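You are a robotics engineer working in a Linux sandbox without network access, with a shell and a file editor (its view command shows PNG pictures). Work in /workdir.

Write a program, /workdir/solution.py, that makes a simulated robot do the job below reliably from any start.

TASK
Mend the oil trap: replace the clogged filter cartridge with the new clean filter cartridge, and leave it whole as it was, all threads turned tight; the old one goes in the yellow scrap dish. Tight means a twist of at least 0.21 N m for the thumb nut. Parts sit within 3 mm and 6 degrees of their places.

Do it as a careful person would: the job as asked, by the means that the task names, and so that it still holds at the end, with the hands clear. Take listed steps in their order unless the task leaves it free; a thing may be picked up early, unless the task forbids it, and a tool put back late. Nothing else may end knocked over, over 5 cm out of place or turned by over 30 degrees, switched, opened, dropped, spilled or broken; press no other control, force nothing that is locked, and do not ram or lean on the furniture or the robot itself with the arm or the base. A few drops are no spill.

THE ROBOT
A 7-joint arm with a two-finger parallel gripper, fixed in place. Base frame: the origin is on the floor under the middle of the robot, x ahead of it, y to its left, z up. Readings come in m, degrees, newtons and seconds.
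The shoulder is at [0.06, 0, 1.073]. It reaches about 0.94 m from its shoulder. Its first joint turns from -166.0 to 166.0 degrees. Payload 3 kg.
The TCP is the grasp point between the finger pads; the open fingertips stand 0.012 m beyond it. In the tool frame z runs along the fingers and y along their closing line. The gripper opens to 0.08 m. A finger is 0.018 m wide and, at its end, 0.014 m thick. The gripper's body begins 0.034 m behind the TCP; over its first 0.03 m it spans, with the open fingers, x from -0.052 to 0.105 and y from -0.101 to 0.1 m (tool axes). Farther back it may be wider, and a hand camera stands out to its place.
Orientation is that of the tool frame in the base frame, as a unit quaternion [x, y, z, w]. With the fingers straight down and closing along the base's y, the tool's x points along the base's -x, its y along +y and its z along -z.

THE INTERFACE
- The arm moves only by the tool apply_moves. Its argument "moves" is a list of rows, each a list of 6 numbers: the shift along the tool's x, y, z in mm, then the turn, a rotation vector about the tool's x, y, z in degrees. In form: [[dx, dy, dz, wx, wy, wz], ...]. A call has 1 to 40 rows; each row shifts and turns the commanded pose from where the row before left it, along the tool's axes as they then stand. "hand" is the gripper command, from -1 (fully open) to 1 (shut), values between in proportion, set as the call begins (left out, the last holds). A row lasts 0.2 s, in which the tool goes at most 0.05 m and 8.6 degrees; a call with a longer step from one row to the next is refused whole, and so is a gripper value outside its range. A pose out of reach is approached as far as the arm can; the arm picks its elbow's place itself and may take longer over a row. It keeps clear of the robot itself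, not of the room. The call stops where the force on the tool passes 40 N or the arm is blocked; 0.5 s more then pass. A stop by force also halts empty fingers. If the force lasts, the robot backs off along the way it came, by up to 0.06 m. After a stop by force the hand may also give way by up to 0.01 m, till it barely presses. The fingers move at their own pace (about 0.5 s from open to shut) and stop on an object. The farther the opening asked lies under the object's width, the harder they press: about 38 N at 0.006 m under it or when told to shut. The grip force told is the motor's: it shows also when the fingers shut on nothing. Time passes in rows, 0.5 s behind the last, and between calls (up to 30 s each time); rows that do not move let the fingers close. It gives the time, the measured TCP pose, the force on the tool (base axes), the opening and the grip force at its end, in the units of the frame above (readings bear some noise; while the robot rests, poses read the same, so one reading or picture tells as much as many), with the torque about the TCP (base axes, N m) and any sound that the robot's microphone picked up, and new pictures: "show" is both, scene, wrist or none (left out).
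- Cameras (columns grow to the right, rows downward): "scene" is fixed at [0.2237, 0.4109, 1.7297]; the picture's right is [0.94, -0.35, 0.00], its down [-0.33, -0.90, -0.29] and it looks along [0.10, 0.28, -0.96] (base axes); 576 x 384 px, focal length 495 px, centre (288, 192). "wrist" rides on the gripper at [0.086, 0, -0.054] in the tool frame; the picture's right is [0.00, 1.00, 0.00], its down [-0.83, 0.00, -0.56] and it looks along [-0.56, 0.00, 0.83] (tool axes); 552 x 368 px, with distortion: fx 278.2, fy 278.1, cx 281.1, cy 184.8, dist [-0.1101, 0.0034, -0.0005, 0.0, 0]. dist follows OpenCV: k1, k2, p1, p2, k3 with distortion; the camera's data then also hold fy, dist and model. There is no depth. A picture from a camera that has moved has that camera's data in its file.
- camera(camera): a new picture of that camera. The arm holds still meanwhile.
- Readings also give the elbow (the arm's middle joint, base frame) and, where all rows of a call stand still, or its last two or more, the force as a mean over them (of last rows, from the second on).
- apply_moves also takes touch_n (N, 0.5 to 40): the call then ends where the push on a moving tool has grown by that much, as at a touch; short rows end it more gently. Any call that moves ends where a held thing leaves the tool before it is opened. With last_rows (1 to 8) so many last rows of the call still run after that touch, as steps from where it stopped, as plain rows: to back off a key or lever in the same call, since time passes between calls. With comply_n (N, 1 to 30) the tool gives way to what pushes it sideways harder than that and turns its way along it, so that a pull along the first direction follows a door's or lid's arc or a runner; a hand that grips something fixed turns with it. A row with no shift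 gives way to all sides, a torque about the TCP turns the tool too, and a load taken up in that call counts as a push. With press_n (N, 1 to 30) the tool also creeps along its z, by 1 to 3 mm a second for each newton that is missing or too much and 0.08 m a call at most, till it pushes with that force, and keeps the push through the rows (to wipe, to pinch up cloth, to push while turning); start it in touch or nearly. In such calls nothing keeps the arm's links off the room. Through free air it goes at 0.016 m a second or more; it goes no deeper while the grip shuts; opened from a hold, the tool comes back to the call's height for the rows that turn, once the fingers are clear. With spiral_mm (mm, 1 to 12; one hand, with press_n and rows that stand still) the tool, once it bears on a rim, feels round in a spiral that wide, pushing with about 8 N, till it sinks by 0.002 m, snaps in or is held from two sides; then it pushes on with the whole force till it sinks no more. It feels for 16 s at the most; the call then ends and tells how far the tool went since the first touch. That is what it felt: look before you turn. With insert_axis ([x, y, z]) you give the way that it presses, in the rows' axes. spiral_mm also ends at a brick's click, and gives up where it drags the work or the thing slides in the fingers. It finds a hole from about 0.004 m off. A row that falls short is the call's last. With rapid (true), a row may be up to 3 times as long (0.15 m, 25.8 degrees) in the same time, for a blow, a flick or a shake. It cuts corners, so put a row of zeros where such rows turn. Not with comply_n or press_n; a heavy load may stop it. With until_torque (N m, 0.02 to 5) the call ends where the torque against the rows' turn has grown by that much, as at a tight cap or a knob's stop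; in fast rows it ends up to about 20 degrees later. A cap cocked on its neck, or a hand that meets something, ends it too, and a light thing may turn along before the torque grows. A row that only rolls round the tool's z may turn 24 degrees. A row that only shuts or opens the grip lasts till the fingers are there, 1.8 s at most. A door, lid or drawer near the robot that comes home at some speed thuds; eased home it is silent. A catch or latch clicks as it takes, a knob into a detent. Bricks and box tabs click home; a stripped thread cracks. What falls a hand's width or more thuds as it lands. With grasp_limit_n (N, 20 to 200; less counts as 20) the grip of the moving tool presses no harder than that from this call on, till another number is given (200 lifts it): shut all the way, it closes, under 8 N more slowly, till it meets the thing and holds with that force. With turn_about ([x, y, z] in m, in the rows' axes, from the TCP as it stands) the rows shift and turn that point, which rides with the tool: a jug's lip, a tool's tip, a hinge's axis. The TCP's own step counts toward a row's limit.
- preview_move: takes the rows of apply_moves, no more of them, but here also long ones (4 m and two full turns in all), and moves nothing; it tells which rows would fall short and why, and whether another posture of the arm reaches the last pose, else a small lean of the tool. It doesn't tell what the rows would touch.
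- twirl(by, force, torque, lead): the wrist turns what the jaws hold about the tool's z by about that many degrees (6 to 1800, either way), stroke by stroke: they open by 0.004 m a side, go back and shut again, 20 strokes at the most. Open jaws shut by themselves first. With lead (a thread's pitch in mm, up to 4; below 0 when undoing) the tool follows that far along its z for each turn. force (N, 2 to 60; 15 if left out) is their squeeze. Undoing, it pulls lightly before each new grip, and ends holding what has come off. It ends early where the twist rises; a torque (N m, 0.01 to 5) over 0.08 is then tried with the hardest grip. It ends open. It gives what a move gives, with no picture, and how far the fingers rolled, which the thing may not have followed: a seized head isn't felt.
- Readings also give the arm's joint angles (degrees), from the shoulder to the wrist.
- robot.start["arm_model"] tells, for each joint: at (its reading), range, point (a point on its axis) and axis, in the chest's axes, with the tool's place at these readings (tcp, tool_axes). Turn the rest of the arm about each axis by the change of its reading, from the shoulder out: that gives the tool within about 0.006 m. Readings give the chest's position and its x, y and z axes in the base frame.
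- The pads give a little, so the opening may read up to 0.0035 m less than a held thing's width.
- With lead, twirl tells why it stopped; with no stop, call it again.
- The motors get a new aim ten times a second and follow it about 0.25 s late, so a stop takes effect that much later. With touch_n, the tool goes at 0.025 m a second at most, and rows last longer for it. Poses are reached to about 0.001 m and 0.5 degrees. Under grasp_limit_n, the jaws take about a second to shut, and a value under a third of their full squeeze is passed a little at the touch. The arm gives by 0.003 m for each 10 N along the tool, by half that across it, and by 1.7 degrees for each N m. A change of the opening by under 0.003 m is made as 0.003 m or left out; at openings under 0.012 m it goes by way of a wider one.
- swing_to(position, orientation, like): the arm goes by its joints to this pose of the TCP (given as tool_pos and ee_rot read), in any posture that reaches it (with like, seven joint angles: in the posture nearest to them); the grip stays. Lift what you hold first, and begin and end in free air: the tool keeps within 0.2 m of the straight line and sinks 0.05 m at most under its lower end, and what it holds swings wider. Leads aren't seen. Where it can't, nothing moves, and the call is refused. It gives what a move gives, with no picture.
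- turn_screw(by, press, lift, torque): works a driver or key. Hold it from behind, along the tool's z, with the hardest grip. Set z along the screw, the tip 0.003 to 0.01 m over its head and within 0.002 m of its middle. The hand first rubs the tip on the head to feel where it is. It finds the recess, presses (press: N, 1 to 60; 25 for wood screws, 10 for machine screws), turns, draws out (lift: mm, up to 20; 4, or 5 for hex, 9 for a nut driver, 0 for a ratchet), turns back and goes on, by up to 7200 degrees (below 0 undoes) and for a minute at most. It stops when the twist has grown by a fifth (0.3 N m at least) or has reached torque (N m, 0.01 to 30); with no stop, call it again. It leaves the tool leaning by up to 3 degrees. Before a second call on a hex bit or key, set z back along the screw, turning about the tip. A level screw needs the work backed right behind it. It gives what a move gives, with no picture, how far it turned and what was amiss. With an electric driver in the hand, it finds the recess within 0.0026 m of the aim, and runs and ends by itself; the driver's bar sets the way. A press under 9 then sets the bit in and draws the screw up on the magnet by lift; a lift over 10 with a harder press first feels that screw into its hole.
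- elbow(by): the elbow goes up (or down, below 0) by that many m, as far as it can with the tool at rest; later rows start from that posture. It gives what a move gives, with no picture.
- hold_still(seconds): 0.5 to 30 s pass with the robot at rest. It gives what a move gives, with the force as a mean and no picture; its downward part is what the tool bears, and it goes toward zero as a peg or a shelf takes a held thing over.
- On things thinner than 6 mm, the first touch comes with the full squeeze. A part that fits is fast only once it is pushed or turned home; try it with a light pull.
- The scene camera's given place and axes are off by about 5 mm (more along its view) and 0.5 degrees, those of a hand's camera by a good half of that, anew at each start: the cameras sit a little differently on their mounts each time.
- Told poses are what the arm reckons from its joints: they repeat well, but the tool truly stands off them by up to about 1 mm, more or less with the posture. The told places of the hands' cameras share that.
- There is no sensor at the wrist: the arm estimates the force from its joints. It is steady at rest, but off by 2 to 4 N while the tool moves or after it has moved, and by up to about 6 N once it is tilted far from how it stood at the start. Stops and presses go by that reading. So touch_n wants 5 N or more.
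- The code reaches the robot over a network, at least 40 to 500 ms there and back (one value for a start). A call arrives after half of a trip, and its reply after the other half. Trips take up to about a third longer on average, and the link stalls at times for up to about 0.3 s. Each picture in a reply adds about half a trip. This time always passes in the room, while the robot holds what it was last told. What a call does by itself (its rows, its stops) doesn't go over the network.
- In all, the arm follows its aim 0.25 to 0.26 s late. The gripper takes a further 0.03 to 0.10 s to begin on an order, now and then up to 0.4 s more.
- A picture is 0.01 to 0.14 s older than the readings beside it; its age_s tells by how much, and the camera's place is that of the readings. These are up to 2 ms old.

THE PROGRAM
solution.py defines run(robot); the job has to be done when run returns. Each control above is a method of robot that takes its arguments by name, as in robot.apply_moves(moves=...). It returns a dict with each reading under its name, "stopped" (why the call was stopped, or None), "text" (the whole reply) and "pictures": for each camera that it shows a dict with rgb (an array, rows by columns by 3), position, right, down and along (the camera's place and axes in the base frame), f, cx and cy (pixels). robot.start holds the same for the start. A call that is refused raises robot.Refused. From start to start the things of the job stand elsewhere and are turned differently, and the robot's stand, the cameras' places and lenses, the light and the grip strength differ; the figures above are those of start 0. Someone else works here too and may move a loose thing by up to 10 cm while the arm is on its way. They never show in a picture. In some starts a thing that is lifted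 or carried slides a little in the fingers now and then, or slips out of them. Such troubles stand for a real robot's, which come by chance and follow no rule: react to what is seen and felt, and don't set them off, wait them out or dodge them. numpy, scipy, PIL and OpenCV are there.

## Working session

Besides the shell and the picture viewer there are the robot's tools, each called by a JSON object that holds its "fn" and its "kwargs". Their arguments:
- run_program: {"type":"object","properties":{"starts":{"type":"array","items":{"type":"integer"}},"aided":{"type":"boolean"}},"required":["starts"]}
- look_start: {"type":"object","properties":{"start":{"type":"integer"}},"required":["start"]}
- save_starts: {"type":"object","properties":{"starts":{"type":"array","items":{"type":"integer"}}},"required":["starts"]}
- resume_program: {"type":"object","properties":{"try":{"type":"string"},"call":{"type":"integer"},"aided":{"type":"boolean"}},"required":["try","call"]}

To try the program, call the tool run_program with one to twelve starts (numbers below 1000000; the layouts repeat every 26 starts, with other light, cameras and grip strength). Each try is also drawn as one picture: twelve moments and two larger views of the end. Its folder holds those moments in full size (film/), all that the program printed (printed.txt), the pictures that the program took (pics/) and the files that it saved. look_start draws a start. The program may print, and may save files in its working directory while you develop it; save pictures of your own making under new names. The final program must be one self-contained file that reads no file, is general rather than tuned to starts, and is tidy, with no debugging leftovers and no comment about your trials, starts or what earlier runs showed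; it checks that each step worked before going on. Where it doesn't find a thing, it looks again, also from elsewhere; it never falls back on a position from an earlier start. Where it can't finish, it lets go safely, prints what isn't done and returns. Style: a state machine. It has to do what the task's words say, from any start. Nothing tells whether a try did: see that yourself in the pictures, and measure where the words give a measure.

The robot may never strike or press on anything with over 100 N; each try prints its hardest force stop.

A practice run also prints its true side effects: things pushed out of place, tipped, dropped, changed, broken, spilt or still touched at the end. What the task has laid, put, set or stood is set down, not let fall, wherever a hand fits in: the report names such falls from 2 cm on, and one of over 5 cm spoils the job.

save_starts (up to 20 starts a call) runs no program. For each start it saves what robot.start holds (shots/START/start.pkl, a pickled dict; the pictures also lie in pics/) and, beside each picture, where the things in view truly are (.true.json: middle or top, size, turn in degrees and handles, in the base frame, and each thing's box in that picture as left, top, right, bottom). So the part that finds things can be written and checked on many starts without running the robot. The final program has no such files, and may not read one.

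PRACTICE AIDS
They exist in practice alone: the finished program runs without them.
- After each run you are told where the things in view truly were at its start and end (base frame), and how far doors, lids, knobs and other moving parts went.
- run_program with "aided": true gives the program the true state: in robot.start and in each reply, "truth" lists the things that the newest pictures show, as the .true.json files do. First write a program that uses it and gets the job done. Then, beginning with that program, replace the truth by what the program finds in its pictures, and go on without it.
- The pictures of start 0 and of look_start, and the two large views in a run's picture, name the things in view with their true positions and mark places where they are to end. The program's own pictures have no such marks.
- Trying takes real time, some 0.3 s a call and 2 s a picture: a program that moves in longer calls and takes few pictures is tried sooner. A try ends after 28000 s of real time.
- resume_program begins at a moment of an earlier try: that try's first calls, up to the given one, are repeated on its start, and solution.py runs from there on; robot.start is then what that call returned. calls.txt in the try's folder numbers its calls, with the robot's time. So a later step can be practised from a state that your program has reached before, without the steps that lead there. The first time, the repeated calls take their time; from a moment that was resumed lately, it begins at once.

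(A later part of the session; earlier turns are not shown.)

```bash
cd /workdir && cat src/i_nuts.py src/j_job.py; cat dev/mk.py; cat dev/hooks.py
```

```text
# ------------------------------------------------------------------ the nuts

STROKE_ROLLS = (-75, 165)  # a stroke turns the hand from one of these rolls to the other
STROKE = STROKE_ROLLS[1] - STROKE_ROLLS[0]
# N m, all above the 0.21 asked for. Where the fingers slip on a tight nut, the next one is tried.
CHECKING_TORQUES = (0.27, 0.24, 0.24, 0.225, 0.225)
TIGHTENING_TORQUES = (0.3, 0.3, 0.3, *CHECKING_TORQUES)


def height_of(nut):
    """How far above its seat a nut is on its stud."""
    return (nut.local - nut.seat)[2, 3]


class Threads:
    """Turns the thumb nuts stroke by stroke, and follows their height with the hand's camera."""

    def __init__(self, handling):
        self.handling = handling
        self.arm, self.bench, self.eyes = handling.arm, handling.bench, handling.eyes
        self.seats_gauged = set()
        self.centred = True  # whether the last stroke ran true

    def reach_round(self, nut, roll):
        self.handling.reach_round(nut, lambda: [self.bench.grip(nut, azimuth(nut.middle) + roll, 0)])

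    def swing(self, nut, roll):
        """Opens the fingers and turns them round the nut."""
        self.arm.fingers(nut.width + 0.012, then=self.arm.rolling(roll - self.arm.roll))

    def gauge(self, nut, rolls):
        """Measures a nut from both ends of a stroke, and centres the fingers on it."""
        looks = []
        for roll in rolls:
            self.swing(nut, roll)
            view = self.eyes.view()
            looks.append((view, self.eyes.blockers(view, nut)))
        pose = self.eyes.gauge(looks, nut)
        if pose is None:
            raise Trouble(f"the {nut.name} does not show on its stud")
        shift = (pose - nut.pose)[:3, 3]
        self.bench.trap.put(frame(shift * (1, 1, 0)) @ self.bench.trap.pose)
        nut.local = raised(nut.local, shift[2])
        if nut.name not in self.seats_gauged:
            self.seats_gauged.add(nut.name)
            nut.seat = nut.local
        self.arm.go(self.bench.grip_like(nut, self.arm.aim))

    def stroke(self, nut, degrees, press=0.0):
        """Grips the nut and turns it, anticlockwise from above, along its thread."""
        rise, push = degrees / 360 * THREAD_PITCH, [[0.0, 0.0, 1000 * press, 0.0, 0.0, 0.0]] * bool(press)
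        free = self.arm.fingers(0, then=push + self.arm.rolling(degrees, rise) + list(np.negative(push).tolist()))
        if not free or not self.handling.grasps(nut):
            self.arm.fingers(nut.opening)
            raise Trouble(f"the {nut.name} does not turn")
        nut.local = raised(nut.local, rise)
        self.centred = length((self.arm.pose - self.arm.aim)[:2, 3]) < 0.002

    def comes_off(self, nut):
        """Pulls lightly at the gripped nut."""
        start, height = self.arm.aim, self.arm.pose[2, 3]
        self.arm.send(rows_between(start, raised(start, 0.003), 0.002))
        if self.arm.pose[2, 3] - height > 0.0022:
            return True
        self.arm.send(rows_between(self.arm.aim, start, 0.002))
        return False

    def undo(self, nut):
        """Turns a nut off its stud and ends with it in the hand."""
        self.reach_round(nut, STROKE_ROLLS[1])
        for count in range(18):
            if count % 3 and self.centred:
                self.swing(nut, STROKE_ROLLS[0])
            else:
                self.gauge(nut, STROKE_ROLLS[::-1])
            self.stroke(nut, STROKE)
            in_hand = inverse(self.arm.pose) @ nut.pose
            if height_of(nut) > THREAD_LENGTH and self.comes_off(nut):
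                nut.holder, nut.local = self.arm, in_hand
                return
        self.arm.fingers(nut.opening)
        raise Trouble(f"the {nut.name} does not come off its thread")

    def run_down(self, nut, height):
        """Turns a nut down its stud to a height above its seat; it is pressed until the thread has taken."""
        self.reach_round(nut, STROKE_ROLLS[0])
        taken = False
        for count in range(24):
            if count % 3 and self.centred and taken:
                self.swing(nut, STROKE_ROLLS[1])
            else:
                self.gauge(nut, STROKE_ROLLS)
                taken = height_of(nut) < THREAD_LENGTH - THREAD_PITCH / 2
            degrees = (height_of(nut) - height) / THREAD_PITCH * 360
            if degrees > 20:
                self.stroke(nut, -min(degrees, STROKE), 0.0 if taken else 0.0015)
            if degrees <= STROKE:
                return self.arm.fingers(nut.opening)
        self.arm.fingers(nut.opening)
        raise Trouble(f"the {nut.name} does not go down its thread")

    def tighten(self, nut, torques):
        """Turns a nut on until the wrist feels one of the torques."""
        self.reach_round(nut, STROKE_ROLLS[0])
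        for torque in torques:
            self.gauge(nut, STROKE_ROLLS)
            reply = self.arm.robot.twirl(by=180, lead=1000 * THREAD_PITCH, torque=torque, force=15)
            self.arm.note(reply)
            self.arm.aim = self.arm.pose
            if "rose to the torque" in reply["text"] and height_of(nut) < 2 * THREAD_PITCH:
                nut.local = nut.seat
                return self.swing(nut, np.clip(self.arm.roll, *STROKE_ROLLS))
        self.swing(nut, 0)
        raise Trouble(f"the {nut.name} has not come tight")


# ------------------------------------------------------------------- the job

STUD_REACH = 0.797  # the upright hand can turn a nut up to this far from the shoulder
ATTEMPTS = 5  # at each step


class State(Enum):
    SURVEY = "find the things"
    CALIBRATE = "measure the trap"
    READY_CARTRIDGE = "stand the clean cartridge within reach"
    BRING_TRAP_NEAR = "bring the trap within reach"
    UNDO_NUTS = "take off the thumb nuts"
    LIFT_BAR = "take off the clamp bar"
    LIFT_BOWL = "take off the bowl"
    SCRAP_CLOGGED = "put the clogged cartridge in the scrap dish"
    FIT_CLEAN = "fit the clean cartridge"
    FIT_BOWL = "fit the bowl"
    FIT_BAR = "fit the clamp bar"
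    FIT_NUTS = "screw on the thumb nuts"
    TIGHTEN = "tighten the thumb nuts"
    PUT_TRAP_BACK = "put the trap back"
    INSPECT = "check the work"
    RECOVER = "recover"
    GIVE_UP = "give up"
    DONE = "done"


STEPS = list(State)[:list(State).index(State.RECOVER)]


class Job:
    """The state machine. Each state has a method of its name, which gives the next state."""

    def __init__(self, robot):
        self.robot, self.handling = robot, Handling(robot)
        self.arm, self.bench, self.eyes = self.handling.arm, self.handling.bench, self.handling.eyes
        self.threads = Threads(self.handling)
        self.state = self.step = State.SURVEY
        self.failures = dict.fromkeys(STEPS, 0)
        self.trap_in_scene = self.trap_home = None

    def advance(self):
        if self.state in STEPS:
            self.step = self.state
        try:
            self.state = getattr(self, self.state.name.lower())()
        except (Trouble, self.robot.Refused) as trouble:
            print(f"Trying to {self.step.value}: {trouble}.")
            self.failures[self.step] += 1
            self.state = State.RECOVER if self.failures[self.step] < ATTEMPTS else State.GIVE_UP

    def survey(self):
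        bench, eyes = self.bench, self.eyes
        self.arm.note(self.robot.hold_still(seconds=0.5))
        self.arm.aim = start = self.arm.pose
        for swing in (0, 25, -25):
            if swing:
                axes = tool_axes(azimuth(start[:3, 3]) + swing)
                self.arm.go(frame(SHOULDER - 0.4 * axes[:, 0], axes))
            view = eyes.view("scene")
            if bench.board.pose is not None or eyes.find_board(view):
                for thing in (bench.trap, bench.dish, bench.clean):
                    if thing.pose is None:
                        eyes.spot(view, thing, bench.board.middle, 0.4)
            if all(thing.pose is not None for thing in bench.things):
                break
        if bench.board.pose is None:
            raise Trouble("the board is not to be found")
        self.trap_in_scene = bench.trap.pose
        return State.CALIBRATE

    def calibrate(self):
        trap, looks = self.bench.trap, []
        self.arm.fingers(FULL_OPENING)
        self.handling.straighten()
        if trap.pose is None:
            self.handling.seek(trap)
        for roll in (-60, 60, 175):
            self.handling.travel(drawn_in(frame((*trap.middle[:2], BOARD_TOP + 0.172),
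                                                tool_axes(azimuth(trap.middle) + roll))))
            view = self.eyes.view()
            if not self.eyes.spot(view, trap):
                self.handling.seek(trap)
                raise Trouble("the trap is not where it was")
            looks.append((view, trap.pose))
        if not self.eyes.calibrate(looks):
            raise Trouble("the views of the trap do not agree")
        if self.trap_in_scene is not None and close_by(trap.pose, self.trap_in_scene, 0.025):
            self.eyes.align_scene((trap.pose - self.trap_in_scene)[:3, 3] * (1, 1, 0))
        self.trap_in_scene = None
        for thing in (self.bench.dish, self.bench.clean):
            if thing.pose is None:
                self.handling.seek(thing)
        return State.READY_CARTRIDGE

    def ready_cartridge(self):
        for _ in range(4):
            if self.handling.held is None and self.bench.handy(self.bench.clean):
                return State.BRING_TRAP_NEAR
            self.handling.shift(self.bench.clean)
        raise Trouble("the clean cartridge does not come to stand")

    def bring_trap_near(self):
        bench = self.bench
        if self.trap_home is None:
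            self.trap_home = bench.trap.pose
        if bench.stud_reach(bench.trap.pose) > STUD_REACH:
            self.handling.carry_trap(bench.trap_place())
        if bench.stud_reach(bench.trap.pose) > STUD_REACH:
            raise Trouble("a thumb nut is still out of reach")
        return State.UNDO_NUTS

    def undo_nuts(self):
        for nut in self.bench.nuts:
            if nut.holder is self.bench.trap:
                self.threads.undo(nut)
            if nut.holder is self.arm:
                self.handling.park(nut)
        return State.LIFT_BAR

    def take_off(self, part):
        if part.holder is not None:
            self.handling.pick(part)
            self.handling.park(part)

    def lift_bar(self):
        self.take_off(self.bench.bar)
        self.bench.bar.outlined = False
        return State.LIFT_BOWL

    def lift_bowl(self):
        self.take_off(self.bench.bowl)
        return State.SCRAP_CLOGGED

    def scrapped(self):
        bench = self.bench
        return bench.clogged.holder is None and bench.inside(bench.dish, bench.clogged.middle) > 0.015

    def scrap_clogged(self):
        bench = self.bench
        if not self.scrapped():
            self.handling.fetch(bench.clogged, bench.dish_places)
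            self.handling.set_down(bench.clogged, bench.dish_places, bench.dish)
        if not self.scrapped():
            raise Trouble("the clogged cartridge is not in the dish")
        return State.FIT_CLEAN

    def fit_clean(self):
        self.handling.seat(self.bench.clean, entry=0.018, push=20)
        return State.FIT_BOWL

    def fit_bowl(self):
        self.handling.seat(self.bench.bowl, entry=BLOCK_TOP - RECESS_FLOOR)
        return State.FIT_BAR

    def fit_bar(self):
        self.handling.seat(self.bench.bar, entry=STUD_TOP - BAR_SEAT)
        return State.FIT_NUTS

    def fit_nuts(self):
        for nut in self.bench.nuts[::-1]:
            self.handling.seat(nut, entry=STUD_TOP - NUT_SEAT, rest=THREAD_LENGTH)
            if height_of(nut) > 0.0005:
                self.threads.run_down(nut, 0.00025)
        return State.TIGHTEN

    def tighten(self):
        for nut in self.bench.nuts:
            self.threads.tighten(nut, TIGHTENING_TORQUES)
        self.threads.tighten(self.bench.nuts[0], CHECKING_TORQUES)
        return State.PUT_TRAP_BACK

    def put_trap_back(self):
        trap = self.bench.trap
        if not close_by(trap.pose, self.trap_home, 0.01, 6) and self.bench.way_is_free(trap, self.trap_home):
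            self.handling.carry_trap(self.trap_home)
        return State.INSPECT

    def inspect(self):
        bench, handling = self.bench, self.handling
        for thing in (bench.dish, bench.clogged):
            handling.seek(thing)
        if not self.scrapped():
            self.step = State.SCRAP_CLOGGED
            raise Trouble("the clogged cartridge is no longer in the dish")
        handling.seek(bench.trap)
        view = self.eyes.view()
        for part in (bench.bar, *bench.nuts):
            if not self.eyes.see_seated(view, part):
                raise Trouble(f"the {part.name} does not show in its place")
        print("The oil trap is mended, and the clogged cartridge is in the scrap dish.")
        return State.DONE

    def recover(self):
        """Takes stock after a mishap, and goes back to the step that it came in."""
        handling, held = self.handling, self.handling.held
        self.arm.aim = self.arm.pose
        if held and not handling.grasps(held):
            handling.trace(held)
        elif held is self.bench.trap:
            handling.put_down_here(held)
        if self.arm.cramped:
            handling.straighten()
        handling.withdraw()
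        return self.step

    def give_up(self):
        """Sets down what the hand holds, draws the hand back, and tells what is left to do."""
        handling, held = self.handling, self.handling.held
        self.arm.aim = self.arm.pose
        for set_down in [handling.shift] * 2 * (held is not self.bench.trap) + [handling.put_down_here]:
            with suppress(Trouble, self.robot.Refused):
                if handling.held and handling.grasps(held):
                    set_down(held)
        with suppress(self.robot.Refused):
            if not (handling.held and handling.grasps(held)):
                self.arm.fingers(max(self.arm.width, self.bench.nuts[0].opening))
            handling.withdraw(LOOKOUT_HEIGHT)
        print("Not done:", "; ".join(step.value for step in STEPS[STEPS.index(self.step):]) + ".")
        return State.DONE


def run(robot):
    job = Job(robot)
    while job.state is not State.DONE:
        job.advance()
"usage: mk.py [resume=runs/..../st_x.pkl] [stop=STATE] [extra=file.py] | final"
import sys,glob,os
src=''.join(open(f).read() for f in sorted(glob.glob('/workdir/src/*.py')))
open('/workdir/core.py','w').write(src)
o=dict(a.split('=') for a in sys.argv[1:] if '=' in a)
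if 'final' not in sys.argv:
    r=o.get('resume'); r=r and os.path.abspath(glob.glob(r)[0])
    src+=open('/workdir/dev/hooks.py').read()+f"\nRESUME={r!r}\nSTOP={o.get('stop')!r}\n"
    if 'extra' in o: src+=open(o['extra']).read()
compile(src,'s','exec'); open('/workdir/solution.py','w').write(src); print(len(src.split('\n')),'lines')


# ---------------------------------------------------------------- DEV HOOKS
import pickle, time, os, traceback
np.set_printoptions(precision=1, suppress=True, linewidth=200)
TRUE = {'scrap dish': 'yellow scrap dish', 'oil trap': 'oil trap base', 'clean cartridge': 'clean filter cartridge',
        'clogged cartridge': 'clogged filter cartridge', 'bowl': 'trap bowl', 'clamp bar': 'clamp bar',
        'first thumb nut': 'thumb nut', 'second thumb nut': 'thumb nut'}
class Dev: n = 0; t = 0; truth = []; job = None; last = {}; pic = None
def log(*a):
    with open('log.txt', 'a') as f: print(f'[{Dev.n} {Dev.t:.0f}]', *a, file=f)
def resid(thing, pose=None):
    pose = thing.pose if pose is None else pose
    ts = [t for t in Dev.truth if t['name'] == TRUE.get(thing.name)]
    if pose is None or not ts: return 'at %s' % (None if pose is None else pose[:3, 3] * 1e3)
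    m = carry(pose, thing.shape.middle)
    if 'top' in ts[0]: m = pose[:3, 3] + UP * DISH_FLOOR
    t = min(ts, key=lambda t: length(m - t.get('centre', t.get('top'))))
    e = (m - t.get('centre', t.get('top'))) * 1e3
    s = f"err {e} tilt {lean(pose):.1f}/{t.get('tilt')}"
    if not thing.shape.round: s += f" dyaw {wrap(bearing(pose[:3, 0]) - t['yaw'], 180):.1f}"
    if thing.shape is NUT: s += f" yaw {t['yaw']}"
    if thing.holder is Dev.job.arm: s += f" tool-err {Dev.job.arm.pose[:3, :3].T @ e} local {thing.local[:3, 3] * 1e3}"
    return s
def snapshot(job):
    b = job.bench
    things = {t.name: dict({k: v for k, v in vars(t).items() if k in ('local', 'seat', 'fallen', 'outlined')},
                           holder=None if t.holder is None else getattr(t.holder, 'name', 'arm')) for t in b.things + [b.board]}
    plain = lambda o: {k: v for k, v in vars(o).items() if v is None or isinstance(v, (np.ndarray, float, int, set, str))}
    return dict(things=things, corr=dict(job.eyes.corrections), eyes=plain(job.eyes), arm=plain(job.arm), job=plain(job),
                threads=plain(job.threads), state=job.state.name, step=job.step.name, truth=Dev.truth, n=Dev.n)
def restore(job, s, folder):
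    b = job.bench; by = {t.name: t for t in b.things + [b.board]}; by['arm'] = job.arm; by[None] = None
    for name, d in s['things'].items(): vars(by[name]).update(dict(d, holder=by[d['holder']]))
    job.eyes.corrections = dict(s['corr'])
    for o, k in ((job.eyes, 'eyes'), (job.arm, 'arm'), (job, 'job'), (job.threads, 'threads')): vars(o).update(s[k])
    job.state, job.step = State[s['state']], State[s['step']]
    if os.path.exists(folder + '/mat.pkl'):
        for picture, pose in pickle.load(open(folder + '/mat.pkl', 'rb')):
            v = View(picture); v.pose = pose; v.picture = picture; b.mat_views.append(v)
def watch(o):
    "logs true things that are not where the program thinks"
    b, arm = Dev.job.bench, Dev.job.arm
    if Dev.job.eyes.depth_doubt or 'tool_pos' not in o: return
    tool = frame(o['tool_pos'], Rotation.from_quat(o['ee_rot']).as_matrix())
    for thing in b.things:
        ts = [t for t in Dev.truth if t['name'] == TRUE[thing.name]]
        if thing.pose is None or not ts: continue
        carried = thing.holder is arm or thing.holder is not None and thing.holder.holder is arm
        if carried and thing.holder is not arm: continue
        pose = tool @ thing.local if carried else thing.pose
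        m = carry(pose, thing.shape.middle) if thing is not b.dish else pose[:3, 3] + UP * DISH_FLOOR
        t = min(ts, key=lambda t: length(m - t.get('centre', t.get('top'))))
        e = (t.get('centre', t.get('top')) - m) * 1e3
        if thing.shape is NUT and len(ts) < 2 and length(e) > 30: continue
        now = np.r_[tool[:3, :3].T @ e if carried else e, t.get('tilt', 0) - lean(pose)]
        was = Dev.last.get(thing.name, np.zeros(4))
        if length(now - was) > (2.2 if carried else 4) and length(now) > 2.2: log('!! TRUE', thing.name, 'in hand' if carried else 'at rest', now, t.get('centre'), t.get('tilt'), t.get('yaw'))
        if length(now - was) > (2.2 if carried else 4): Dev.last[thing.name] = now
class Proxy:
    def __init__(s, robot): s.robot, s.start, s.Refused = robot, robot.start, robot.Refused
    def __getattr__(s, name):
        def call(**kw):
            Dev.n += 1
            try: o = getattr(s.robot, name)(**kw)
            except s.Refused as e: log('REFUSED', name, e); raise
            Dev.t = o.get('time_s', Dev.t); Dev.truth = o.get('truth', Dev.truth)
            with open('raw.pk', 'ab') as f: pickle.dump((Dev.n, name, kw, {k: v for k, v in o.items() if k != 'pictures'}), f)
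            watch(o)
            if name == 'camera': Dev.pic = o['pictures'][kw['camera']]
            else:
                std = ('time_s', 'tool_pos', 'ee_rot', 'wrist_force', 'moment', 'width', 'grip_force', 'joint angles', 'elbow', 'chest position', 'chest axes', "joints allow a turn about the tool's z of", 'mean force', 'truth', 'stops so far')
                rows = kw.pop('moves', [])
                log('  .', name[:5], len(rows), np.sum(rows, 0) if rows else '', {k: np.round(v, 2).tolist() for k, v in kw.items()}, '->', np.array(o.get('tool_pos', 0)) * 1e3, 'F', o.get('wrist_force'), 'w', o.get('width'),
                    [l[:150] for l in o['text'].split('\n') if l.split(':')[0] not in std])
            return o
        return call
def hook(cls, name, describe):
    inner = getattr(cls, name)
    def outer(self, *a, **k):
        t0 = time.process_time(); r = inner(self, *a, **k); d = describe(self, r, *a, **k)
        if d is not None: log(name, d, '(%.1fs)' % (time.process_time() - t0))
        return r
    setattr(cls, name, outer)
def saved(eyes, view, camera='wrist'):
    view.picture = Dev.pic
    pickle.dump(dict(snapshot(Dev.job), camera=camera), open(f'v_{Dev.n:03d}.pkl', 'wb'))
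def bested(eyes, r, view, thing, *a, **k): Dev.last.setdefault('best', []).append(round(float(r[0]), 2))
def supports(): return Dev.last.pop('best', [])
def install():
    hook(Eyes, 'view', saved); hook(Eyes, 'best', bested)
    hook(Eyes, 'spot', lambda s, r, view, thing, *a, **k: f'{thing.name} {r:.2f} {supports()} {resid(thing)}')
    hook(Eyes, 'see_held', lambda s, r, view, thing: f'{thing.name} {r} {supports()} {resid(thing)}')
    hook(Eyes, 'see_seated', lambda s, r, view, thing, *a: f'{thing.name} {r} {supports()} {resid(thing)}')
    hook(Eyes, 'calibrate', lambda s, r, looks: f'{r} {np.array(row_between(np.eye(4), s.corrections["wrist"])).round(2).tolist()} {resid(s.bench.trap)}')
    hook(Threads, 'gauge', lambda s, r, nut, *a: f'{nut.name} height {height_of(nut) * 1e3:.2f} {resid(nut)}')
    hook(Handling, 'clasp', lambda s, r, thing: f'{thing.name} w {s.arm.width} {resid(thing)}')
    hook(Handling, 'lower', lambda s, r, thing, *a: f'{thing.name} above {r * 1e3:.1f} {resid(thing)}')
    hook(Handling, 'let_go', lambda s, r, thing, *a: f'{thing.name} {resid(thing)}')
    hook(Handling, 'seek', lambda s, r, thing, *a: f'{thing.name} {resid(thing)}')
def run(robot):
    install(); Dev.truth = robot.start.get('truth', []); t0 = time.time()
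    job = Dev.job = Job(Proxy(robot)); mats = 0
    if RESUME and robot.start['time_s'] > 0:
        s = pickle.load(open(RESUME, 'rb')); restore(job, s, os.path.dirname(RESUME)); Dev.n = s['n']
    try:
        while job.state is not State.DONE and job.state.name != STOP:
            log('=====', job.state.name); pickle.dump(snapshot(job), open(f'st_{Dev.n:03d}_{job.state.name}.pkl', 'wb'))
            if len(job.bench.mat_views) != mats:
                mats = len(job.bench.mat_views); pickle.dump([(v.picture, v.pose) for v in job.bench.mat_views], open('mat.pkl', 'wb'))
            job.advance()
    except Exception:
        print(traceback.format_exc()[-900:]); log(traceback.format_exc())
    print(f'calls {Dev.n} sim {Dev.t:.0f}s real {time.time() - t0:.0f}s cpu {time.process_time():.0f}s')
_print = print
def print(*a, **k):
    if 'file' not in k: log('PRINT', *a)
    _print(*a, **k)
```

```bash
cd /workdir && cat dev/plan.py | head -70; (time timeout 560 python3 dev/plan.py 0) 2>&1 | cut -c1-220 | tail -50
```

```text
"offline planner test on all layouts, with random displacements of parked things"
import sys; sys.path.insert(0,'/workdir/dev')
from t import *
class Hand: pose=frame((0,0,2.)); width=0.08
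ims=[]; rng=np.random.default_rng(1); N=int(sys.argv[1]); stats={}
for s in map(int,sys.argv[2:]) if sys.argv[2:] else range(26):
    v=shot(s); b=Bench(); t0=time.time(); H=Hand(); e=Eyes(None,H,b); out=[]
    ok=[e.find_board(v)]+[e.spot(v,th,b.board.middle,0.4) for th in (b.trap,b.dish,b.clean)]
    t=truth(v,'oil trap base')[0]; e.align_scene(np.r_[t['centre'][:2]-b.trap.pose[:2,3],0]); b.trap.put(upright(*t['centre'][:2],BOARD_TOP,bearing(b.trap.pose[:3,0]))); T=b.trap.pose
    out.append(f"{all(ok) or ok} {1e3*length(b.clean.middle-truth(v,'clean filter cartridge')[0]['centre']):.0f}")
    desc=lambda th,g:'r%d p%d room%d'%(roll_of(g),round(np.degrees(np.arcsin(g[2,0]))),1e3*b.room(th,g))
    def pick(th,g): H.pose=g; th.put(th.pose,H)
    def park(th,lying=False):
        p=next(b.parking(th,lying)); out.append(f'{th.name[:3]}:{1e3*b.room(th,b.holds(th,th.local,p)[0]):.0f}'+'M'*bool(underside(th.shape,p)<0.724)); th.put(p)
    def moved(th):
        P=th.pose; res=stats.setdefault(th.name[-4:],{})
        for k in range(N):
            for _ in range(50):
                q=frame(rng.uniform(.04,.1)*turn('z',rng.uniform(0,360))[:,0])@P@upright(0,0,0,rng.uniform(-15,15)); d=b.inside(b.board,carry(q,th.shape.skin))
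                if (d.min()>0 if P[2,3]>.724 else d.max()<0) and all(gap(th.shape,q,*o)>0.004 for o in b.obstacles(th)): break
            else: continue
            th.put(q); r='ok'
            if next(b.grips(th),None) is None:
                r='none'+' far'*bool(radius(q[:3,3])>.8)
                if th is b.bar:
                    try: t1=time.time(); b.way_out(th); r='drawn'+' slow'*(time.time()-t1>20)
                    except Trouble: pass
            res[r]=res.get(r,0)+1
        th.put(P)
    try:
        if b.clean.lying:
            if not b.standing_grips(b.clean): g=next(b.grips(b.clean)); out.append('ly '+desc(b.clean,g)); pick(b.clean,g); park(b.clean,True)
            pick(b.clean,b.standing_grips(b.clean)[0]); park(b.clean)
        moved(b.clean)
        if not b.handy(b.clean): g=next(b.grips(b.clean)); out.append('far '+desc(b.clean,g)); pick(b.clean,g); park(b.clean)
        if b.stud_reach(b.trap.pose)>0.797:
            g=next(b.grips(b.trap)); p=b.trap_place(); out.append('TRAP %s %d'%(desc(b.trap,g),1e3*length((p-T)[:3,3]))); b.trap.put(p)
        for th in (*b.nuts,b.bar,b.bowl):
            g=next(b.grips(th)) if th.shape is not NUT else b.grip(th,azimuth(th.middle)+45,0); pick(th,g); park(th)
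        g,tool=next((g,tl[0]) for g in b.grips(b.clogged) for p in b.dish_places() for tl in [[x for x in b.holds(b.clogged,inverse(g)@b.clogged.pose,p)]] if tl)
        b.clogged.put(b.dish_places()[0]); parked=b.obstacles(b.board)
        for th in (b.clean,b.bowl,b.bar,*b.nuts[::-1]):
            g,tool=next((g,tl[0]) for g in b.grips(th) for tl in [b.holds(th,inverse(g)@th.pose,b.trap.pose@th.seat)] if tl)
            moved(th); th.holder,th.local=b.trap,th.seat
        if not b.way_is_free(b.trap,T): out.append('NO WAY BACK')
    except Exception as e: out.append('FAIL '+repr(e)); parked=b.obstacles(b.board)
    print(s,'%.0fs'%(time.time()-t0),'|'.join(out),flush=True)
    X,Y=np.meshgrid(np.arange(-.33,.33,.002),np.arange(.18,-.26,-.002)); P=carry(b.board.pose,np.stack([X,Y,0*X-.008],-1))
    im=np.full((220,330,3),255,np.uint8); im[b.on_mat(P)]=(200,255,200); I=inverse(b.board.pose)
    for sh,p in parked+[(BOARD,b.board.pose)]:
        for q in carry(I@p,sh.skin): cv2.circle(im,(int(165+q[0]*500),int(90-q[1]*500)),1,(0,0,0) if sh in(BOARD,FIXTURES) else (200,0,0) if sh is not CLEAN else (0,150,0),-1)
    q=carry(I,SHOULDER); cv2.circle(im,(int(165+q[0]*500),int(90-q[1]*500)),int(.785*500),(0,0,255),1); cv2.putText(im,str(s),(3,15),0,0.6,(0,0,255),2); ims.append(im)
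sheet(ims,5,f'/tmp/plan{sys.argv[2] if sys.argv[2:] else ""}.png'); print(stats)
0 22s True 3|ly r126 p20 room20|cle:18|cle:11|fir:20|sec:11|cla:11M|bow:20
1 18s True 1|fir:20|sec:20|cla:14|bow:20
2 16s True 1|far r15 p-30 room20|cle:20|fir:14M|sec:16M|cla:11M|bow:20
3 18s True 1|fir:19|sec:20|cla:11M|bow:20
4 19s True 1|far r35 p-20 room20|cle:20|TRAP r-19 p-10 room20 76|fir:14|sec:20|cla:11M|bow:20
5 18s True 1|TRAP r104 p0 room20 31|fir:20|sec:20|cla:20|bow:20
6 20s True 1|fir:15|sec:20|cla:10M|bow:20
7 18s True 1|far r-5 p-20 room11|cle:18|fir:17|sec:13|cla:10M|bow:20
8 19s True 0|fir:15|sec:20|cla:14|bow:20
9 19s True 1|TRAP r111 p0 room20 39|fir:20|sec:16|cla:10M|bow:20
10 18s True 2|TRAP r-42 p0 room20 36|fir:20|sec:20|cla:19|bow:20
11 20s True 13|far r175 p40 room20|cle:18|fir:20|sec:20|cla:10M|bow:20
12 19s True 1|fir:20|sec:20|cla:20|bow:20
13 18s True 1|fir:20|sec:20|cla:20|bow:20
14 17s True 1|TRAP r131 p0 room20 36|fir:20|sec:20|cla:14|bow:20
15 19s True 2|fir:20|sec:20|cla:13|bow:20
16 15s True 3|fir:20|sec:20|cla:14|bow:20
17 18s True 2|TRAP r-40 p0 room20 14|fir:20|sec:20|cla:14|bow:20
18 17s True 2|far r45 p-10 room20|cle:20|fir:20|sec:16M|cla:10M|bow:20
19 19s True 3|far r25 p-30 room18|cle:15|fir:20|sec:20|cla:12M|bow:20
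20 19s True 1|TRAP r134 p0 room20 36|fir:20|sec:20|cla:10|bow:20
21 22s True 3|fir:20|sec:17|cla:13|bow:20
22 19s True 2|far r-5 p-40 room10|cle:20|fir:20|sec:20|cla:10M|bow:20
23 18s True 1|fir:20|sec:20|cla:20|bow:20
24 17s True 1|fir:20|sec:15|cla:11M|bow:20
25 19s True 2|fir:20|sec:20|cla:13|bow:20
{'idge': {}, 'bowl': {}, ' bar': {}, ' nut': {}}

real	8m3.715s
user	9m4.462s
sys	0m50.705s
```

```bash
cd /workdir && python3 dev/mk.py && rm -rf /tmp/src_034 && cp -r src /tmp/src_034 && df -h /workdir | tail -1 && du -sh runs
```

```text
1986 lines
/dev/vda        252G  3.5G   78G   5% /
1.6G	runs
```

{"fn": "run_program", "kwargs": {"starts": [69,234,29,46,24,25,28,30,33,35,48,95], "aided": true}}

```text
start 69: the program ran to its end; ended at 830 s after 425 calls; force stops 0; side effects: none; picture: runs/041_start69/film.png
truly, at the start (base frame, m): oil trap base middle [0.339, 0.714, 0.787], turned 27.0 degrees; clean filter cartridge middle [0.589, 0.585, 0.753], turned 166.0 degrees; trap bowl middle [0.339, 0.714, 0.788], turned 27.0 degrees; clamp bar middle [0.339, 0.714, 0.827], turned 27.0 degrees; thumb nut middle [0.289, 0.688, 0.84], turned 27.0 degrees; thumb nut middle [0.389, 0.739, 0.84], turned 27.0 degrees; clogged filter cartridge middle [0.339, 0.714, 0.78], turned 27.0 degrees; yellow scrap dish top [0.145, 0.722, 0.732], turned 4.0 degrees; purple face towel middle [-0.076, 0.75, 0.743], its own corners [[-0.154, 0.678, 0.728], [0.003, 0.672, 0.739], [-0.005, 0.814, 0.753], [-0.132, 0.766, 0.763]], 29% lying open; white towel dish middle [-0.075, 0.75, 0.74], turned 0.0 degrees
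truly, at the end (base frame, m): oil trap base middle [0.34, 0.713, 0.787], turned 27.0 degrees; clean filter cartridge middle [0.34, 0.713, 0.78], turned -117.0 degrees; trap bowl middle [0.34, 0.713, 0.788], turned 58.0 degrees; clamp bar middle [0.34, 0.713, 0.827], turned 27.0 degrees; thumb nut middle [0.29, 0.688, 0.84], turned -118.0 degrees; thumb nut middle [0.39, 0.739, 0.84], turned -82.0 degrees; clogged filter cartridge middle [0.147, 0.719, 0.757], turned 7.0 degrees; yellow scrap dish top [0.145, 0.723, 0.732], turned 4.0 degrees; parts board middle [0.34, 0.656, 0.727], turned 4.0 degrees; scrap dish middle [0.145, 0.723, 0.74], turned 4.0 degrees; oil trap leaflet middle [0.349, 0.977, 0.853], turned 3.0 degrees
Trying to find the things: the arm did not get where it was sent (out of reach).
The oil trap is mended, and the clogged cartridge is in the scrap dish.
calls 425 sim 829s real 1311s cpu 56s

start 234: the program ran to its end; ended at 1518 s after 632 calls; force stops 0; side effects: none; picture: runs/041_start234/film.png
truly, at the start (base frame, m): oil trap base middle [0.325, 0.672, 0.787], turned 18.0 degrees; clean filter cartridge middle [0.593, 0.615, 0.739], turned 86.0 degrees; trap bowl middle [0.325, 0.672, 0.788], turned 18.0 degrees; clamp bar middle [0.325, 0.672, 0.827], turned 18.0 degrees; thumb nut middle [0.272, 0.654, 0.84], turned 18.0 degrees; thumb nut middle [0.379, 0.69, 0.84], turned 18.0 degrees; clogged filter cartridge middle [0.325, 0.672, 0.78], turned 18.0 degrees; yellow scrap dish top [0.12, 0.785, 0.732], turned 0.0 degrees
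truly, at the end (base frame, m): oil trap base middle [0.326, 0.672, 0.787], turned 19.0 degrees; clean filter cartridge middle [0.326, 0.672, 0.78], turned 154.0 degrees; trap bowl middle [0.326, 0.671, 0.788], turned 69.0 degrees; clamp bar middle [0.326, 0.671, 0.827], turned 19.0 degrees; thumb nut middle [0.273, 0.653, 0.84], turned 108.0 degrees; thumb nut middle [0.378, 0.69, 0.84], turned -93.0 degrees; clogged filter cartridge middle [0.119, 0.785, 0.757], turned 36.0 degrees; yellow scrap dish top [0.12, 0.785, 0.732], turned 0.0 degrees; parts board middle [0.31, 0.705, 0.727], turned 0.0 degrees; scrap dish middle [0.12, 0.785, 0.74], turned 0.0 degrees
Trying to stand the clean cartridge within reach: the clean cartridge does not stay where it is seen.
Trying to stand the clean cartridge within reach: the clean cartridge does not stay where it is seen.
The oil trap is mended, and the clogged cartridge is in the scrap dish.
calls 632 sim 1517s real 2058s cpu 212s

start 29: the program ran to its end; ended at 744 s after 402 calls; force stops 0; side effects: none; picture: runs/041_start29/film.png
truly, at the start (base frame, m): oil trap base middle [0.285, 0.557, 0.787], turned -1.0 degrees; clean filter cartridge middle [0.468, 0.573, 0.753], turned 62.0 degrees; trap bowl middle [0.285, 0.557, 0.788], turned -1.0 degrees; clamp bar middle [0.285, 0.557, 0.827], turned -1.0 degrees; thumb nut middle [0.229, 0.558, 0.84], turned -1.0 degrees; thumb nut middle [0.341, 0.556, 0.84], turned -1.0 degrees; clogged filter cartridge middle [0.285, 0.557, 0.78], turned -1.0 degrees; yellow scrap dish top [0.18, 0.689, 0.732], turned 2.0 degrees; purple face towel middle [-0.076, 0.7, 0.743], its own corners [[-0.154, 0.628, 0.728], [0.003, 0.622, 0.739],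 [-0.005, 0.764, 0.753], [-0.132, 0.716, 0.763]], 29% lying open; white towel dish middle [-0.075, 0.7, 0.74], turned 0.0 degrees; scrap dish middle [0.18, 0.689, 0.74], turned 2.0 degrees
truly, at the end (base frame, m): oil trap base middle [0.285, 0.556, 0.787], turned -2.0 degrees; clean filter cartridge middle [0.286, 0.556, 0.78], turned 106.0 degrees; trap bowl middle [0.286, 0.556, 0.788], turned 47.0 degrees; clamp bar middle [0.286, 0.556, 0.827], turned -2.0 degrees; thumb nut middle [0.229, 0.558, 0.84], turned 74.0 degrees; thumb nut middle [0.341, 0.554, 0.84], turned -135.0 degrees; clogged filter cartridge middle [0.179, 0.691, 0.757], turned 11.0 degrees; yellow scrap dish top [0.18, 0.69, 0.732], turned 2.0 degrees; parts board middle [0.372, 0.615, 0.727], turned 2.0 degrees; scrap dish middle [0.18, 0.69, 0.74], turned 2.0 degrees; oil trap leaflet middle [0.323, 0.915, 0.853], turned 2.0 degrees; yellow toner plug middle [0.684, 0.642, 0.726], turned -180.0 degrees
Trying to fit the bowl: the bowl has not gone home, and is to be gripped afresh.
The oil trap is mended, and the clogged cartridge is in the scrap dish.
calls 402 sim 743s real 1240s cpu 49s

start 46: the program ran to its end; ended at 799 s after 411 calls; force stops 0; side effects: none; picture: runs/041_start46/film.png
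truly, at the start (base frame, m): oil trap base middle [0.457, 0.666, 0.787], turned 14.0 degrees; clean filter cartridge middle [0.555, 0.537, 0.753], turned 138.0 degrees; trap bowl middle [0.457, 0.666, 0.788], turned 14.0 degrees; clamp bar middle [0.457, 0.666, 0.827], turned 14.0 degrees; thumb nut middle [0.403, 0.652, 0.84], turned 14.0 degrees; thumb nut middle [0.512, 0.679, 0.84], turned 14.0 degrees; clogged filter cartridge middle [0.457, 0.666, 0.78], turned 14.0 degrees; yellow scrap dish top [0.229, 0.599, 0.732], turned -146.0 degrees; scrap dish middle [0.229, 0.599, 0.74], turned -146.0 degrees
truly, at the end (base frame, m): oil trap base middle [0.458, 0.666, 0.787], turned 14.0 degrees; clean filter cartridge middle [0.458, 0.666, 0.78], turned -161.0 degrees; trap bowl middle [0.459, 0.666, 0.788], turned 64.0 degrees; clamp bar middle [0.459, 0.666, 0.827], turned 14.0 degrees; thumb nut middle [0.404, 0.652, 0.84], turned -175.0 degrees; thumb nut middle [0.512, 0.679, 0.84], turned -107.0 degrees; clogged filter cartridge middle [0.227, 0.602, 0.757], turned 29.0 degrees; yellow scrap dish top [0.229, 0.599, 0.732], turned -146.0 degrees; parts board middle [0.31, 0.605, 0.727], turned 0.0 degrees; scrap dish middle [0.229, 0.599, 0.74], turned -146.0 degrees; yellow toner plug middle [0.634, 0.642, 0.726], turned -180.0 degrees; yellow toner plug middle [0.656, 0.702, 0.726], turned 180.0 degrees; purple toner plug middle [0.677, 0.642, 0.726], turned -180.0 degrees; purple toner plug middle [0.698, 0.702, 0.726], turned 180.0 degrees; red toner plug middle [0.719, 0.642, 0.726], turned -180.0 degrees; oil trap leaflet middle [0.233, 0.936, 0.853], turned 17.0 degrees
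The oil trap is mended, and the clogged cartridge is in the scrap dish.
calls 411 sim 798s real 1303s cpu 47s

start 24: the program ran to its end; ended at 378 s after 179 calls; force stops 0; side effects: none; picture: runs/041_start24/film.png
truly, at the start (base frame, m): oil trap base middle [0.242, 0.685, 0.787], turned -19.0 degrees; clean filter cartridge middle [0.44, 0.648, 0.753], turned 71.0 degrees; trap bowl middle [0.242, 0.685, 0.788], turned -19.0 degrees; clamp bar middle [0.242, 0.685, 0.827], turned -19.0 degrees; thumb nut middle [0.19, 0.704, 0.84], turned -19.0 degrees; thumb nut middle [0.295, 0.666, 0.84], turned -19.0 degrees; clogged filter cartridge middle [0.242, 0.685, 0.78], turned -19.0 degrees; yellow scrap dish top [0.047, 0.793, 0.732], turned 0.0 degrees
truly, at the end (base frame, m): oil trap base middle [0.243, 0.685, 0.787], turned -19.0 degrees; clean filter cartridge middle [0.415, 0.612, 0.747], turned 145.0 degrees; trap bowl middle [0.107, 0.612, 0.761], turned 2.0 degrees; clamp bar middle [0.247, 0.512, 0.726], turned 0.0 degrees; thumb nut middle [0.015, 0.592, 0.735], turned -124.0 degrees; thumb nut middle [0.217, 0.592, 0.735], turned 47.0 degrees; clogged filter cartridge middle [0.048, 0.794, 0.757], turned -2.0 degrees; yellow scrap dish top [0.047, 0.793, 0.732], turned 0.0 degrees; parts board middle [0.236, 0.712, 0.727], turned 0.0 degrees; yellow toner plug middle [0.584, 0.742, 0.726], turned -180.0 degrees; purple toner plug middle [0.627, 0.742, 0.726], turned -180.0 degrees; yellow toner plug middle [0.605, 0.802, 0.726], turned -180.0 degrees; red toner plug middle [0.669, 0.742, 0.726], turned -180.0 degrees; purple toner plug middle [0.648, 0.802, 0.726], turned -180.0 degrees
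Trying to fit the clean cartridge: the arm did not get where it was sent (stopped in row 4: the held thing left the tool; the commanded pose is now the measured one).
Trying to fit the clean cartridge: the hand cannot get at the clean cartridge.
Trying to fit the clean cartridge: the hand cannot get at the clean cartridge.
Trying to fit the clean cartridge: the hand cannot get at the clean cartridge.
Trying to fit the clean cartridge: the hand cannot get at the clean cartridge.
Not done: fit the clean cartridge; fit the bowl; fit the clamp bar; screw on the thumb nuts; tighten the thumb nuts; put the trap back; check the work.
calls 179 sim 378s real 611s cpu 31s

start 25: the program ran to its end; ended at 759 s after 380 calls; force stops 0; side effects: none; picture: runs/041_start25/film.png
truly, at the start (base frame, m): oil trap base middle [0.261, 0.606, 0.787], turned 34.0 degrees; clean filter cartridge middle [0.488, 0.582, 0.753], turned -1.0 degrees; trap bowl middle [0.261, 0.606, 0.788], turned 34.0 degrees; clamp bar middle [0.261, 0.606, 0.827], turned 34.0 degrees; thumb nut middle [0.214, 0.575, 0.84], turned 34.0 degrees; thumb nut middle [0.308, 0.637, 0.84], turned 34.0 degrees; clogged filter cartridge middle [0.261, 0.606, 0.78], turned 34.0 degrees; yellow scrap dish top [0.061, 0.729, 0.732], turned 1.0 degrees
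truly, at the end (base frame, m): oil trap base middle [0.262, 0.606, 0.787], turned 33.0 degrees; clean filter cartridge middle [0.262, 0.606, 0.78], turned 76.0 degrees; trap bowl middle [0.263, 0.606, 0.788], turned 103.0 degrees; clamp bar middle [0.262, 0.606, 0.827], turned 33.0 degrees; thumb nut middle [0.215, 0.575, 0.84], turned 164.0 degrees; thumb nut middle [0.309, 0.636, 0.84], turned -100.0 degrees; clogged filter cartridge middle [0.064, 0.73, 0.757], turned 51.0 degrees; yellow scrap dish top [0.061, 0.729, 0.732], turned 1.0 degrees; parts board middle [0.252, 0.651, 0.727], turned 1.0 degrees; scrap dish middle [0.061, 0.729, 0.74], turned 1.0 degrees
The oil trap is mended, and the clogged cartridge is in the scrap dish.
calls 380 sim 758s real 1257s cpu 47s

start 28: the program ran to its end; ended at 775 s after 405 calls; force stops 0; side effects: none; picture: runs/041_start28/film.png
truly, at the start (base frame, m): oil trap base middle [0.321, 0.637, 0.787], turned -12.0 degrees; clean filter cartridge middle [0.505, 0.746, 0.753], turned 67.0 degrees; trap bowl middle [0.321, 0.637, 0.788], turned -12.0 degrees; clamp bar middle [0.321, 0.637, 0.827], turned -12.0 degrees; thumb nut middle [0.266, 0.648, 0.84], turned -12.0 degrees; thumb nut middle [0.376, 0.625, 0.84], turned -12.0 degrees; clogged filter cartridge middle [0.321, 0.637, 0.78], turned -12.0 degrees; yellow scrap dish top [0.179, 0.787, 0.732], turned 0.0 degrees
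truly, at the end (base frame, m): oil trap base middle [0.323, 0.637, 0.787], turned -11.0 degrees; clean filter cartridge middle [0.322, 0.638, 0.78], turned 124.0 degrees; trap bowl middle [0.322, 0.637, 0.788], turned -2.0 degrees; clamp bar middle [0.322, 0.637, 0.827], turned -11.0 degrees; thumb nut middle [0.268, 0.648, 0.84], turned -2.0 degrees; thumb nut middle [0.377, 0.626, 0.841], turned 22.0 degrees; clogged filter cartridge middle [0.179, 0.778, 0.757], turned 2.0 degrees; yellow scrap dish top [0.179, 0.787, 0.732], turned 0.0 degrees; parts board middle [0.369, 0.708, 0.727], turned 0.0 degrees; scrap dish middle [0.179, 0.787, 0.74], turned 0.0 degrees
The oil trap is mended, and the clogged cartridge is in the scrap dish.
calls 405 sim 774s real 1297s cpu 48s

start 30: the program ran to its end; ended at 806 s after 420 calls; force stops 0; side effects: none; picture: runs/041_start30/film.png
truly, at the start (base frame, m): oil trap base middle [0.354, 0.747, 0.787], turned 49.0 degrees; clean filter cartridge middle [0.544, 0.683, 0.753], turned -111.0 degrees; trap bowl middle [0.354, 0.747, 0.788], turned 49.0 degrees; clamp bar middle [0.354, 0.747, 0.827], turned 49.0 degrees; thumb nut middle [0.317, 0.705, 0.84], turned 49.0 degrees; thumb nut middle [0.391, 0.789, 0.84], turned 49.0 degrees; clogged filter cartridge middle [0.354, 0.747, 0.78], turned 49.0 degrees; yellow scrap dish top [0.141, 0.796, 0.732], turned -3.0 degrees
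truly, at the end (base frame, m): oil trap base middle [0.353, 0.747, 0.787], turned 49.0 degrees; clean filter cartridge middle [0.353, 0.747, 0.78], turned -127.0 degrees; trap bowl middle [0.353, 0.747, 0.788], turned 28.0 degrees; clamp bar middle [0.353, 0.747, 0.827], turned 48.0 degrees; thumb nut middle [0.316, 0.705, 0.84], turned 147.0 degrees; thumb nut middle [0.39, 0.789, 0.84], turned -87.0 degrees; clogged filter cartridge middle [0.138, 0.788, 0.757], turned 64.0 degrees; yellow scrap dish top [0.141, 0.796, 0.732], turned -3.0 degrees; parts board middle [0.327, 0.707, 0.727], turned -3.0 degrees; scrap dish middle [0.141, 0.796, 0.74], turned -3.0 degrees; oil trap leaflet middle [0.316, 1.002, 0.853], turned -4.0 degrees; yellow toner plug middle [0.634, 0.742, 0.726], turned -180.0 degrees
The oil trap is mended, and the clogged cartridge is in the scrap dish.
calls 420 sim 806s real 1325s cpu 51s

start 33: the program ran to its end; ended at 597 s after 269 calls; force stops 0; side effects: none; picture: runs/041_start33/film.png
truly, at the start (base frame, m): oil trap base middle [0.365, 0.655, 0.787], turned 5.0 degrees; clean filter cartridge middle [0.527, 0.696, 0.753], turned 139.0 degrees; trap bowl middle [0.365, 0.655, 0.788], turned 5.0 degrees; clamp bar middle [0.365, 0.655, 0.827], turned 5.0 degrees; thumb nut middle [0.309, 0.65, 0.84], turned 5.0 degrees; thumb nut middle [0.421, 0.66, 0.84], turned 5.0 degrees; clogged filter cartridge middle [0.365, 0.655, 0.78], turned 5.0 degrees; yellow scrap dish top [0.16, 0.773, 0.732], turned 3.0 degrees
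truly, at the end (base frame, m): oil trap base middle [0.366, 0.655, 0.787], turned 5.0 degrees; clean filter cartridge middle [0.366, 0.655, 0.78], turned 117.0 degrees; trap bowl middle [0.235, 0.618, 0.757], turned -56.0 degrees; clamp bar middle [0.404, 0.5, 0.726], turned -179.0 degrees; thumb nut middle [0.133, 0.641, 0.735], turned -124.0 degrees; thumb nut middle [0.484, 0.58, 0.735], turned 142.0 degrees; clogged filter cartridge middle [0.161, 0.771, 0.757], turned 23.0 degrees; yellow scrap dish top [0.16, 0.773, 0.732], turned 3.0 degrees; scrap dish middle [0.16, 0.773, 0.74], turned 3.0 degrees; purple face towel middle [-0.076, 0.8, 0.743], its own corners [[-0.154, 0.728, 0.728], [0.003, 0.722, 0.739], [-0.005, 0.864, 0.753], [-0.132, 0.816, 0.763]], 29% lying open; white towel dish middle [-0.075, 0.8, 0.74], turned 0.0 degrees; parts board middle [0.353, 0.701, 0.727], turned 3.0 degrees
Trying to fit the bowl: the arm did not get where it was sent (stopped in row 5: the held thing left the tool; the commanded pose is now the measured one).
Trying to fit the bowl: the bowl does not stay where it is seen.
Trying to fit the bowl: the hand cannot get at the bowl.
Trying to fit the bowl: the bowl does not stay where it is seen.
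Trying to fit the bowl: the bowl does not stay where it is seen.
Not done: fit the bowl; fit the clamp bar; screw on the thumb nuts; tighten the thumb nuts; put the trap back; check the work.
calls 269 sim 597s real 887s cpu 65s

start 35: the program ran to its end; ended at 745 s after 410 calls; force stops 0; side effects: none; picture: runs/041_start35/film.png
truly, at the start (base frame, m): oil trap base middle [0.464, 0.682, 0.787], turned -9.0 degrees; clean filter cartridge middle [0.532, 0.589, 0.753], turned -91.0 degrees; trap bowl middle [0.464, 0.682, 0.788], turned -9.0 degrees; clamp bar middle [0.464, 0.682, 0.827], turned -9.0 degrees; thumb nut middle [0.408, 0.692, 0.84], turned -9.0 degrees; thumb nut middle [0.519, 0.673, 0.84], turned -9.0 degrees; clogged filter cartridge middle [0.464, 0.682, 0.78], turned -9.0 degrees; yellow scrap dish top [0.256, 0.648, 0.732], turned -10.0 degrees; purple face towel middle [-0.026, 0.75, 0.743], its own corners [[-0.104, 0.678, 0.728], [0.053, 0.672, 0.739], [0.045, 0.814, 0.753], [-0.082, 0.766, 0.763]], 29% lying open
truly, at the end (base frame, m): oil trap base middle [0.464, 0.682, 0.787], turned -10.0 degrees; clean filter cartridge middle [0.464, 0.682, 0.78], turned -86.0 degrees; trap bowl middle [0.465, 0.681, 0.788], turned 0.0 degrees; clamp bar middle [0.465, 0.682, 0.827], turned -10.0 degrees; thumb nut middle [0.409, 0.691, 0.84], turned 52.0 degrees; thumb nut middle [0.52, 0.672, 0.84], turned 66.0 degrees; clogged filter cartridge middle [0.258, 0.649, 0.757], turned -13.0 degrees; yellow scrap dish top [0.257, 0.648, 0.732], turned -10.0 degrees; parts board middle [0.407, 0.655, 0.727], turned -3.0 degrees; scrap dish middle [0.257, 0.648, 0.74], turned -10.0 degrees; oil trap leaflet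 middle [0.378, 0.96, 0.853], turned 3.0 degrees; yellow toner plug middle [0.734, 0.692, 0.726], turned -180.0 degrees
The oil trap is mended, and the clogged cartridge is in the scrap dish.
calls 410 sim 745s real 1290s cpu 45s

start 48: the program ran to its end; ended at 901 s after 402 calls; force stops 0; side effects: none; picture: runs/041_start48/film.png
truly, at the start (base frame, m): oil trap base middle [0.42, 0.642, 0.787], turned -5.0 degrees; clean filter cartridge middle [0.612, 0.68, 0.753], turned -132.0 degrees; trap bowl middle [0.42, 0.642, 0.788], turned -5.0 degrees; clamp bar middle [0.419, 0.642, 0.827], turned -5.0 degrees; thumb nut middle [0.364, 0.647, 0.84], turned -5.0 degrees; thumb nut middle [0.475, 0.636, 0.84], turned -5.0 degrees; clogged filter cartridge middle [0.42, 0.642, 0.78], turned -5.0 degrees; yellow scrap dish top [0.332, 0.759, 0.732], turned -90.0 degrees
truly, at the end (base frame, m): oil trap base middle [0.42, 0.64, 0.787], turned -6.0 degrees; clean filter cartridge middle [0.42, 0.64, 0.78], turned -58.0 degrees; trap bowl middle [0.419, 0.641, 0.788], turned 25.0 degrees; clamp bar middle [0.419, 0.64, 0.827], turned -6.0 degrees; thumb nut middle [0.364, 0.646, 0.84], turned 123.0 degrees; thumb nut middle [0.475, 0.635, 0.84], turned 95.0 degrees; clogged filter cartridge middle [0.332, 0.759, 0.757], turned -66.0 degrees; yellow scrap dish top [0.332, 0.759, 0.732], turned -90.0 degrees; parts board middle [0.434, 0.671, 0.727], turned 0.0 degrees; scrap dish middle [0.332, 0.759, 0.74], turned -90.0 degrees
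Trying to stand the clean cartridge within reach: the clean cartridge does not come to rest at its place.
The oil trap is mended, and the clogged cartridge is in the scrap dish.
calls 402 sim 899s real 1375s cpu 54s

start 95: the program ran to its end; ended at 884 s after 399 calls; force stops 0; side effects: none; picture: runs/041_start95/film.png
truly, at the start (base frame, m): oil trap base middle [0.339, 0.714, 0.787], turned 27.0 degrees; clean filter cartridge middle [0.589, 0.585, 0.753], turned 166.0 degrees; trap bowl middle [0.339, 0.714, 0.788], turned 27.0 degrees; clamp bar middle [0.339, 0.714, 0.827], turned 27.0 degrees; thumb nut middle [0.289, 0.688, 0.84], turned 27.0 degrees; thumb nut middle [0.389, 0.739, 0.84], turned 27.0 degrees; clogged filter cartridge middle [0.339, 0.714, 0.78], turned 27.0 degrees; yellow scrap dish top [0.145, 0.722, 0.732], turned 4.0 degrees
truly, at the end (base frame, m): oil trap base middle [0.338, 0.714, 0.787], turned 27.0 degrees; clean filter cartridge middle [0.338, 0.714, 0.78], turned -118.0 degrees; trap bowl middle [0.339, 0.714, 0.788], turned 58.0 degrees; clamp bar middle [0.339, 0.714, 0.827], turned 27.0 degrees; thumb nut middle [0.289, 0.688, 0.84], turned -129.0 degrees; thumb nut middle [0.388, 0.739, 0.84], turned -93.0 degrees; clogged filter cartridge middle [0.142, 0.723, 0.757], turned 18.0 degrees; yellow scrap dish top [0.145, 0.722, 0.732], turned 4.0 degrees; parts board middle [0.34, 0.656, 0.727], turned 4.0 degrees; scrap dish middle [0.145, 0.722, 0.74], turned 4.0 degrees; oil trap leaflet middle [0.349, 0.977, 0.853], turned 3.0 degrees
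The oil trap is mended, and the clogged cartridge is in the scrap dish.
calls 399 sim 882s real 1361s cpu 46s
```

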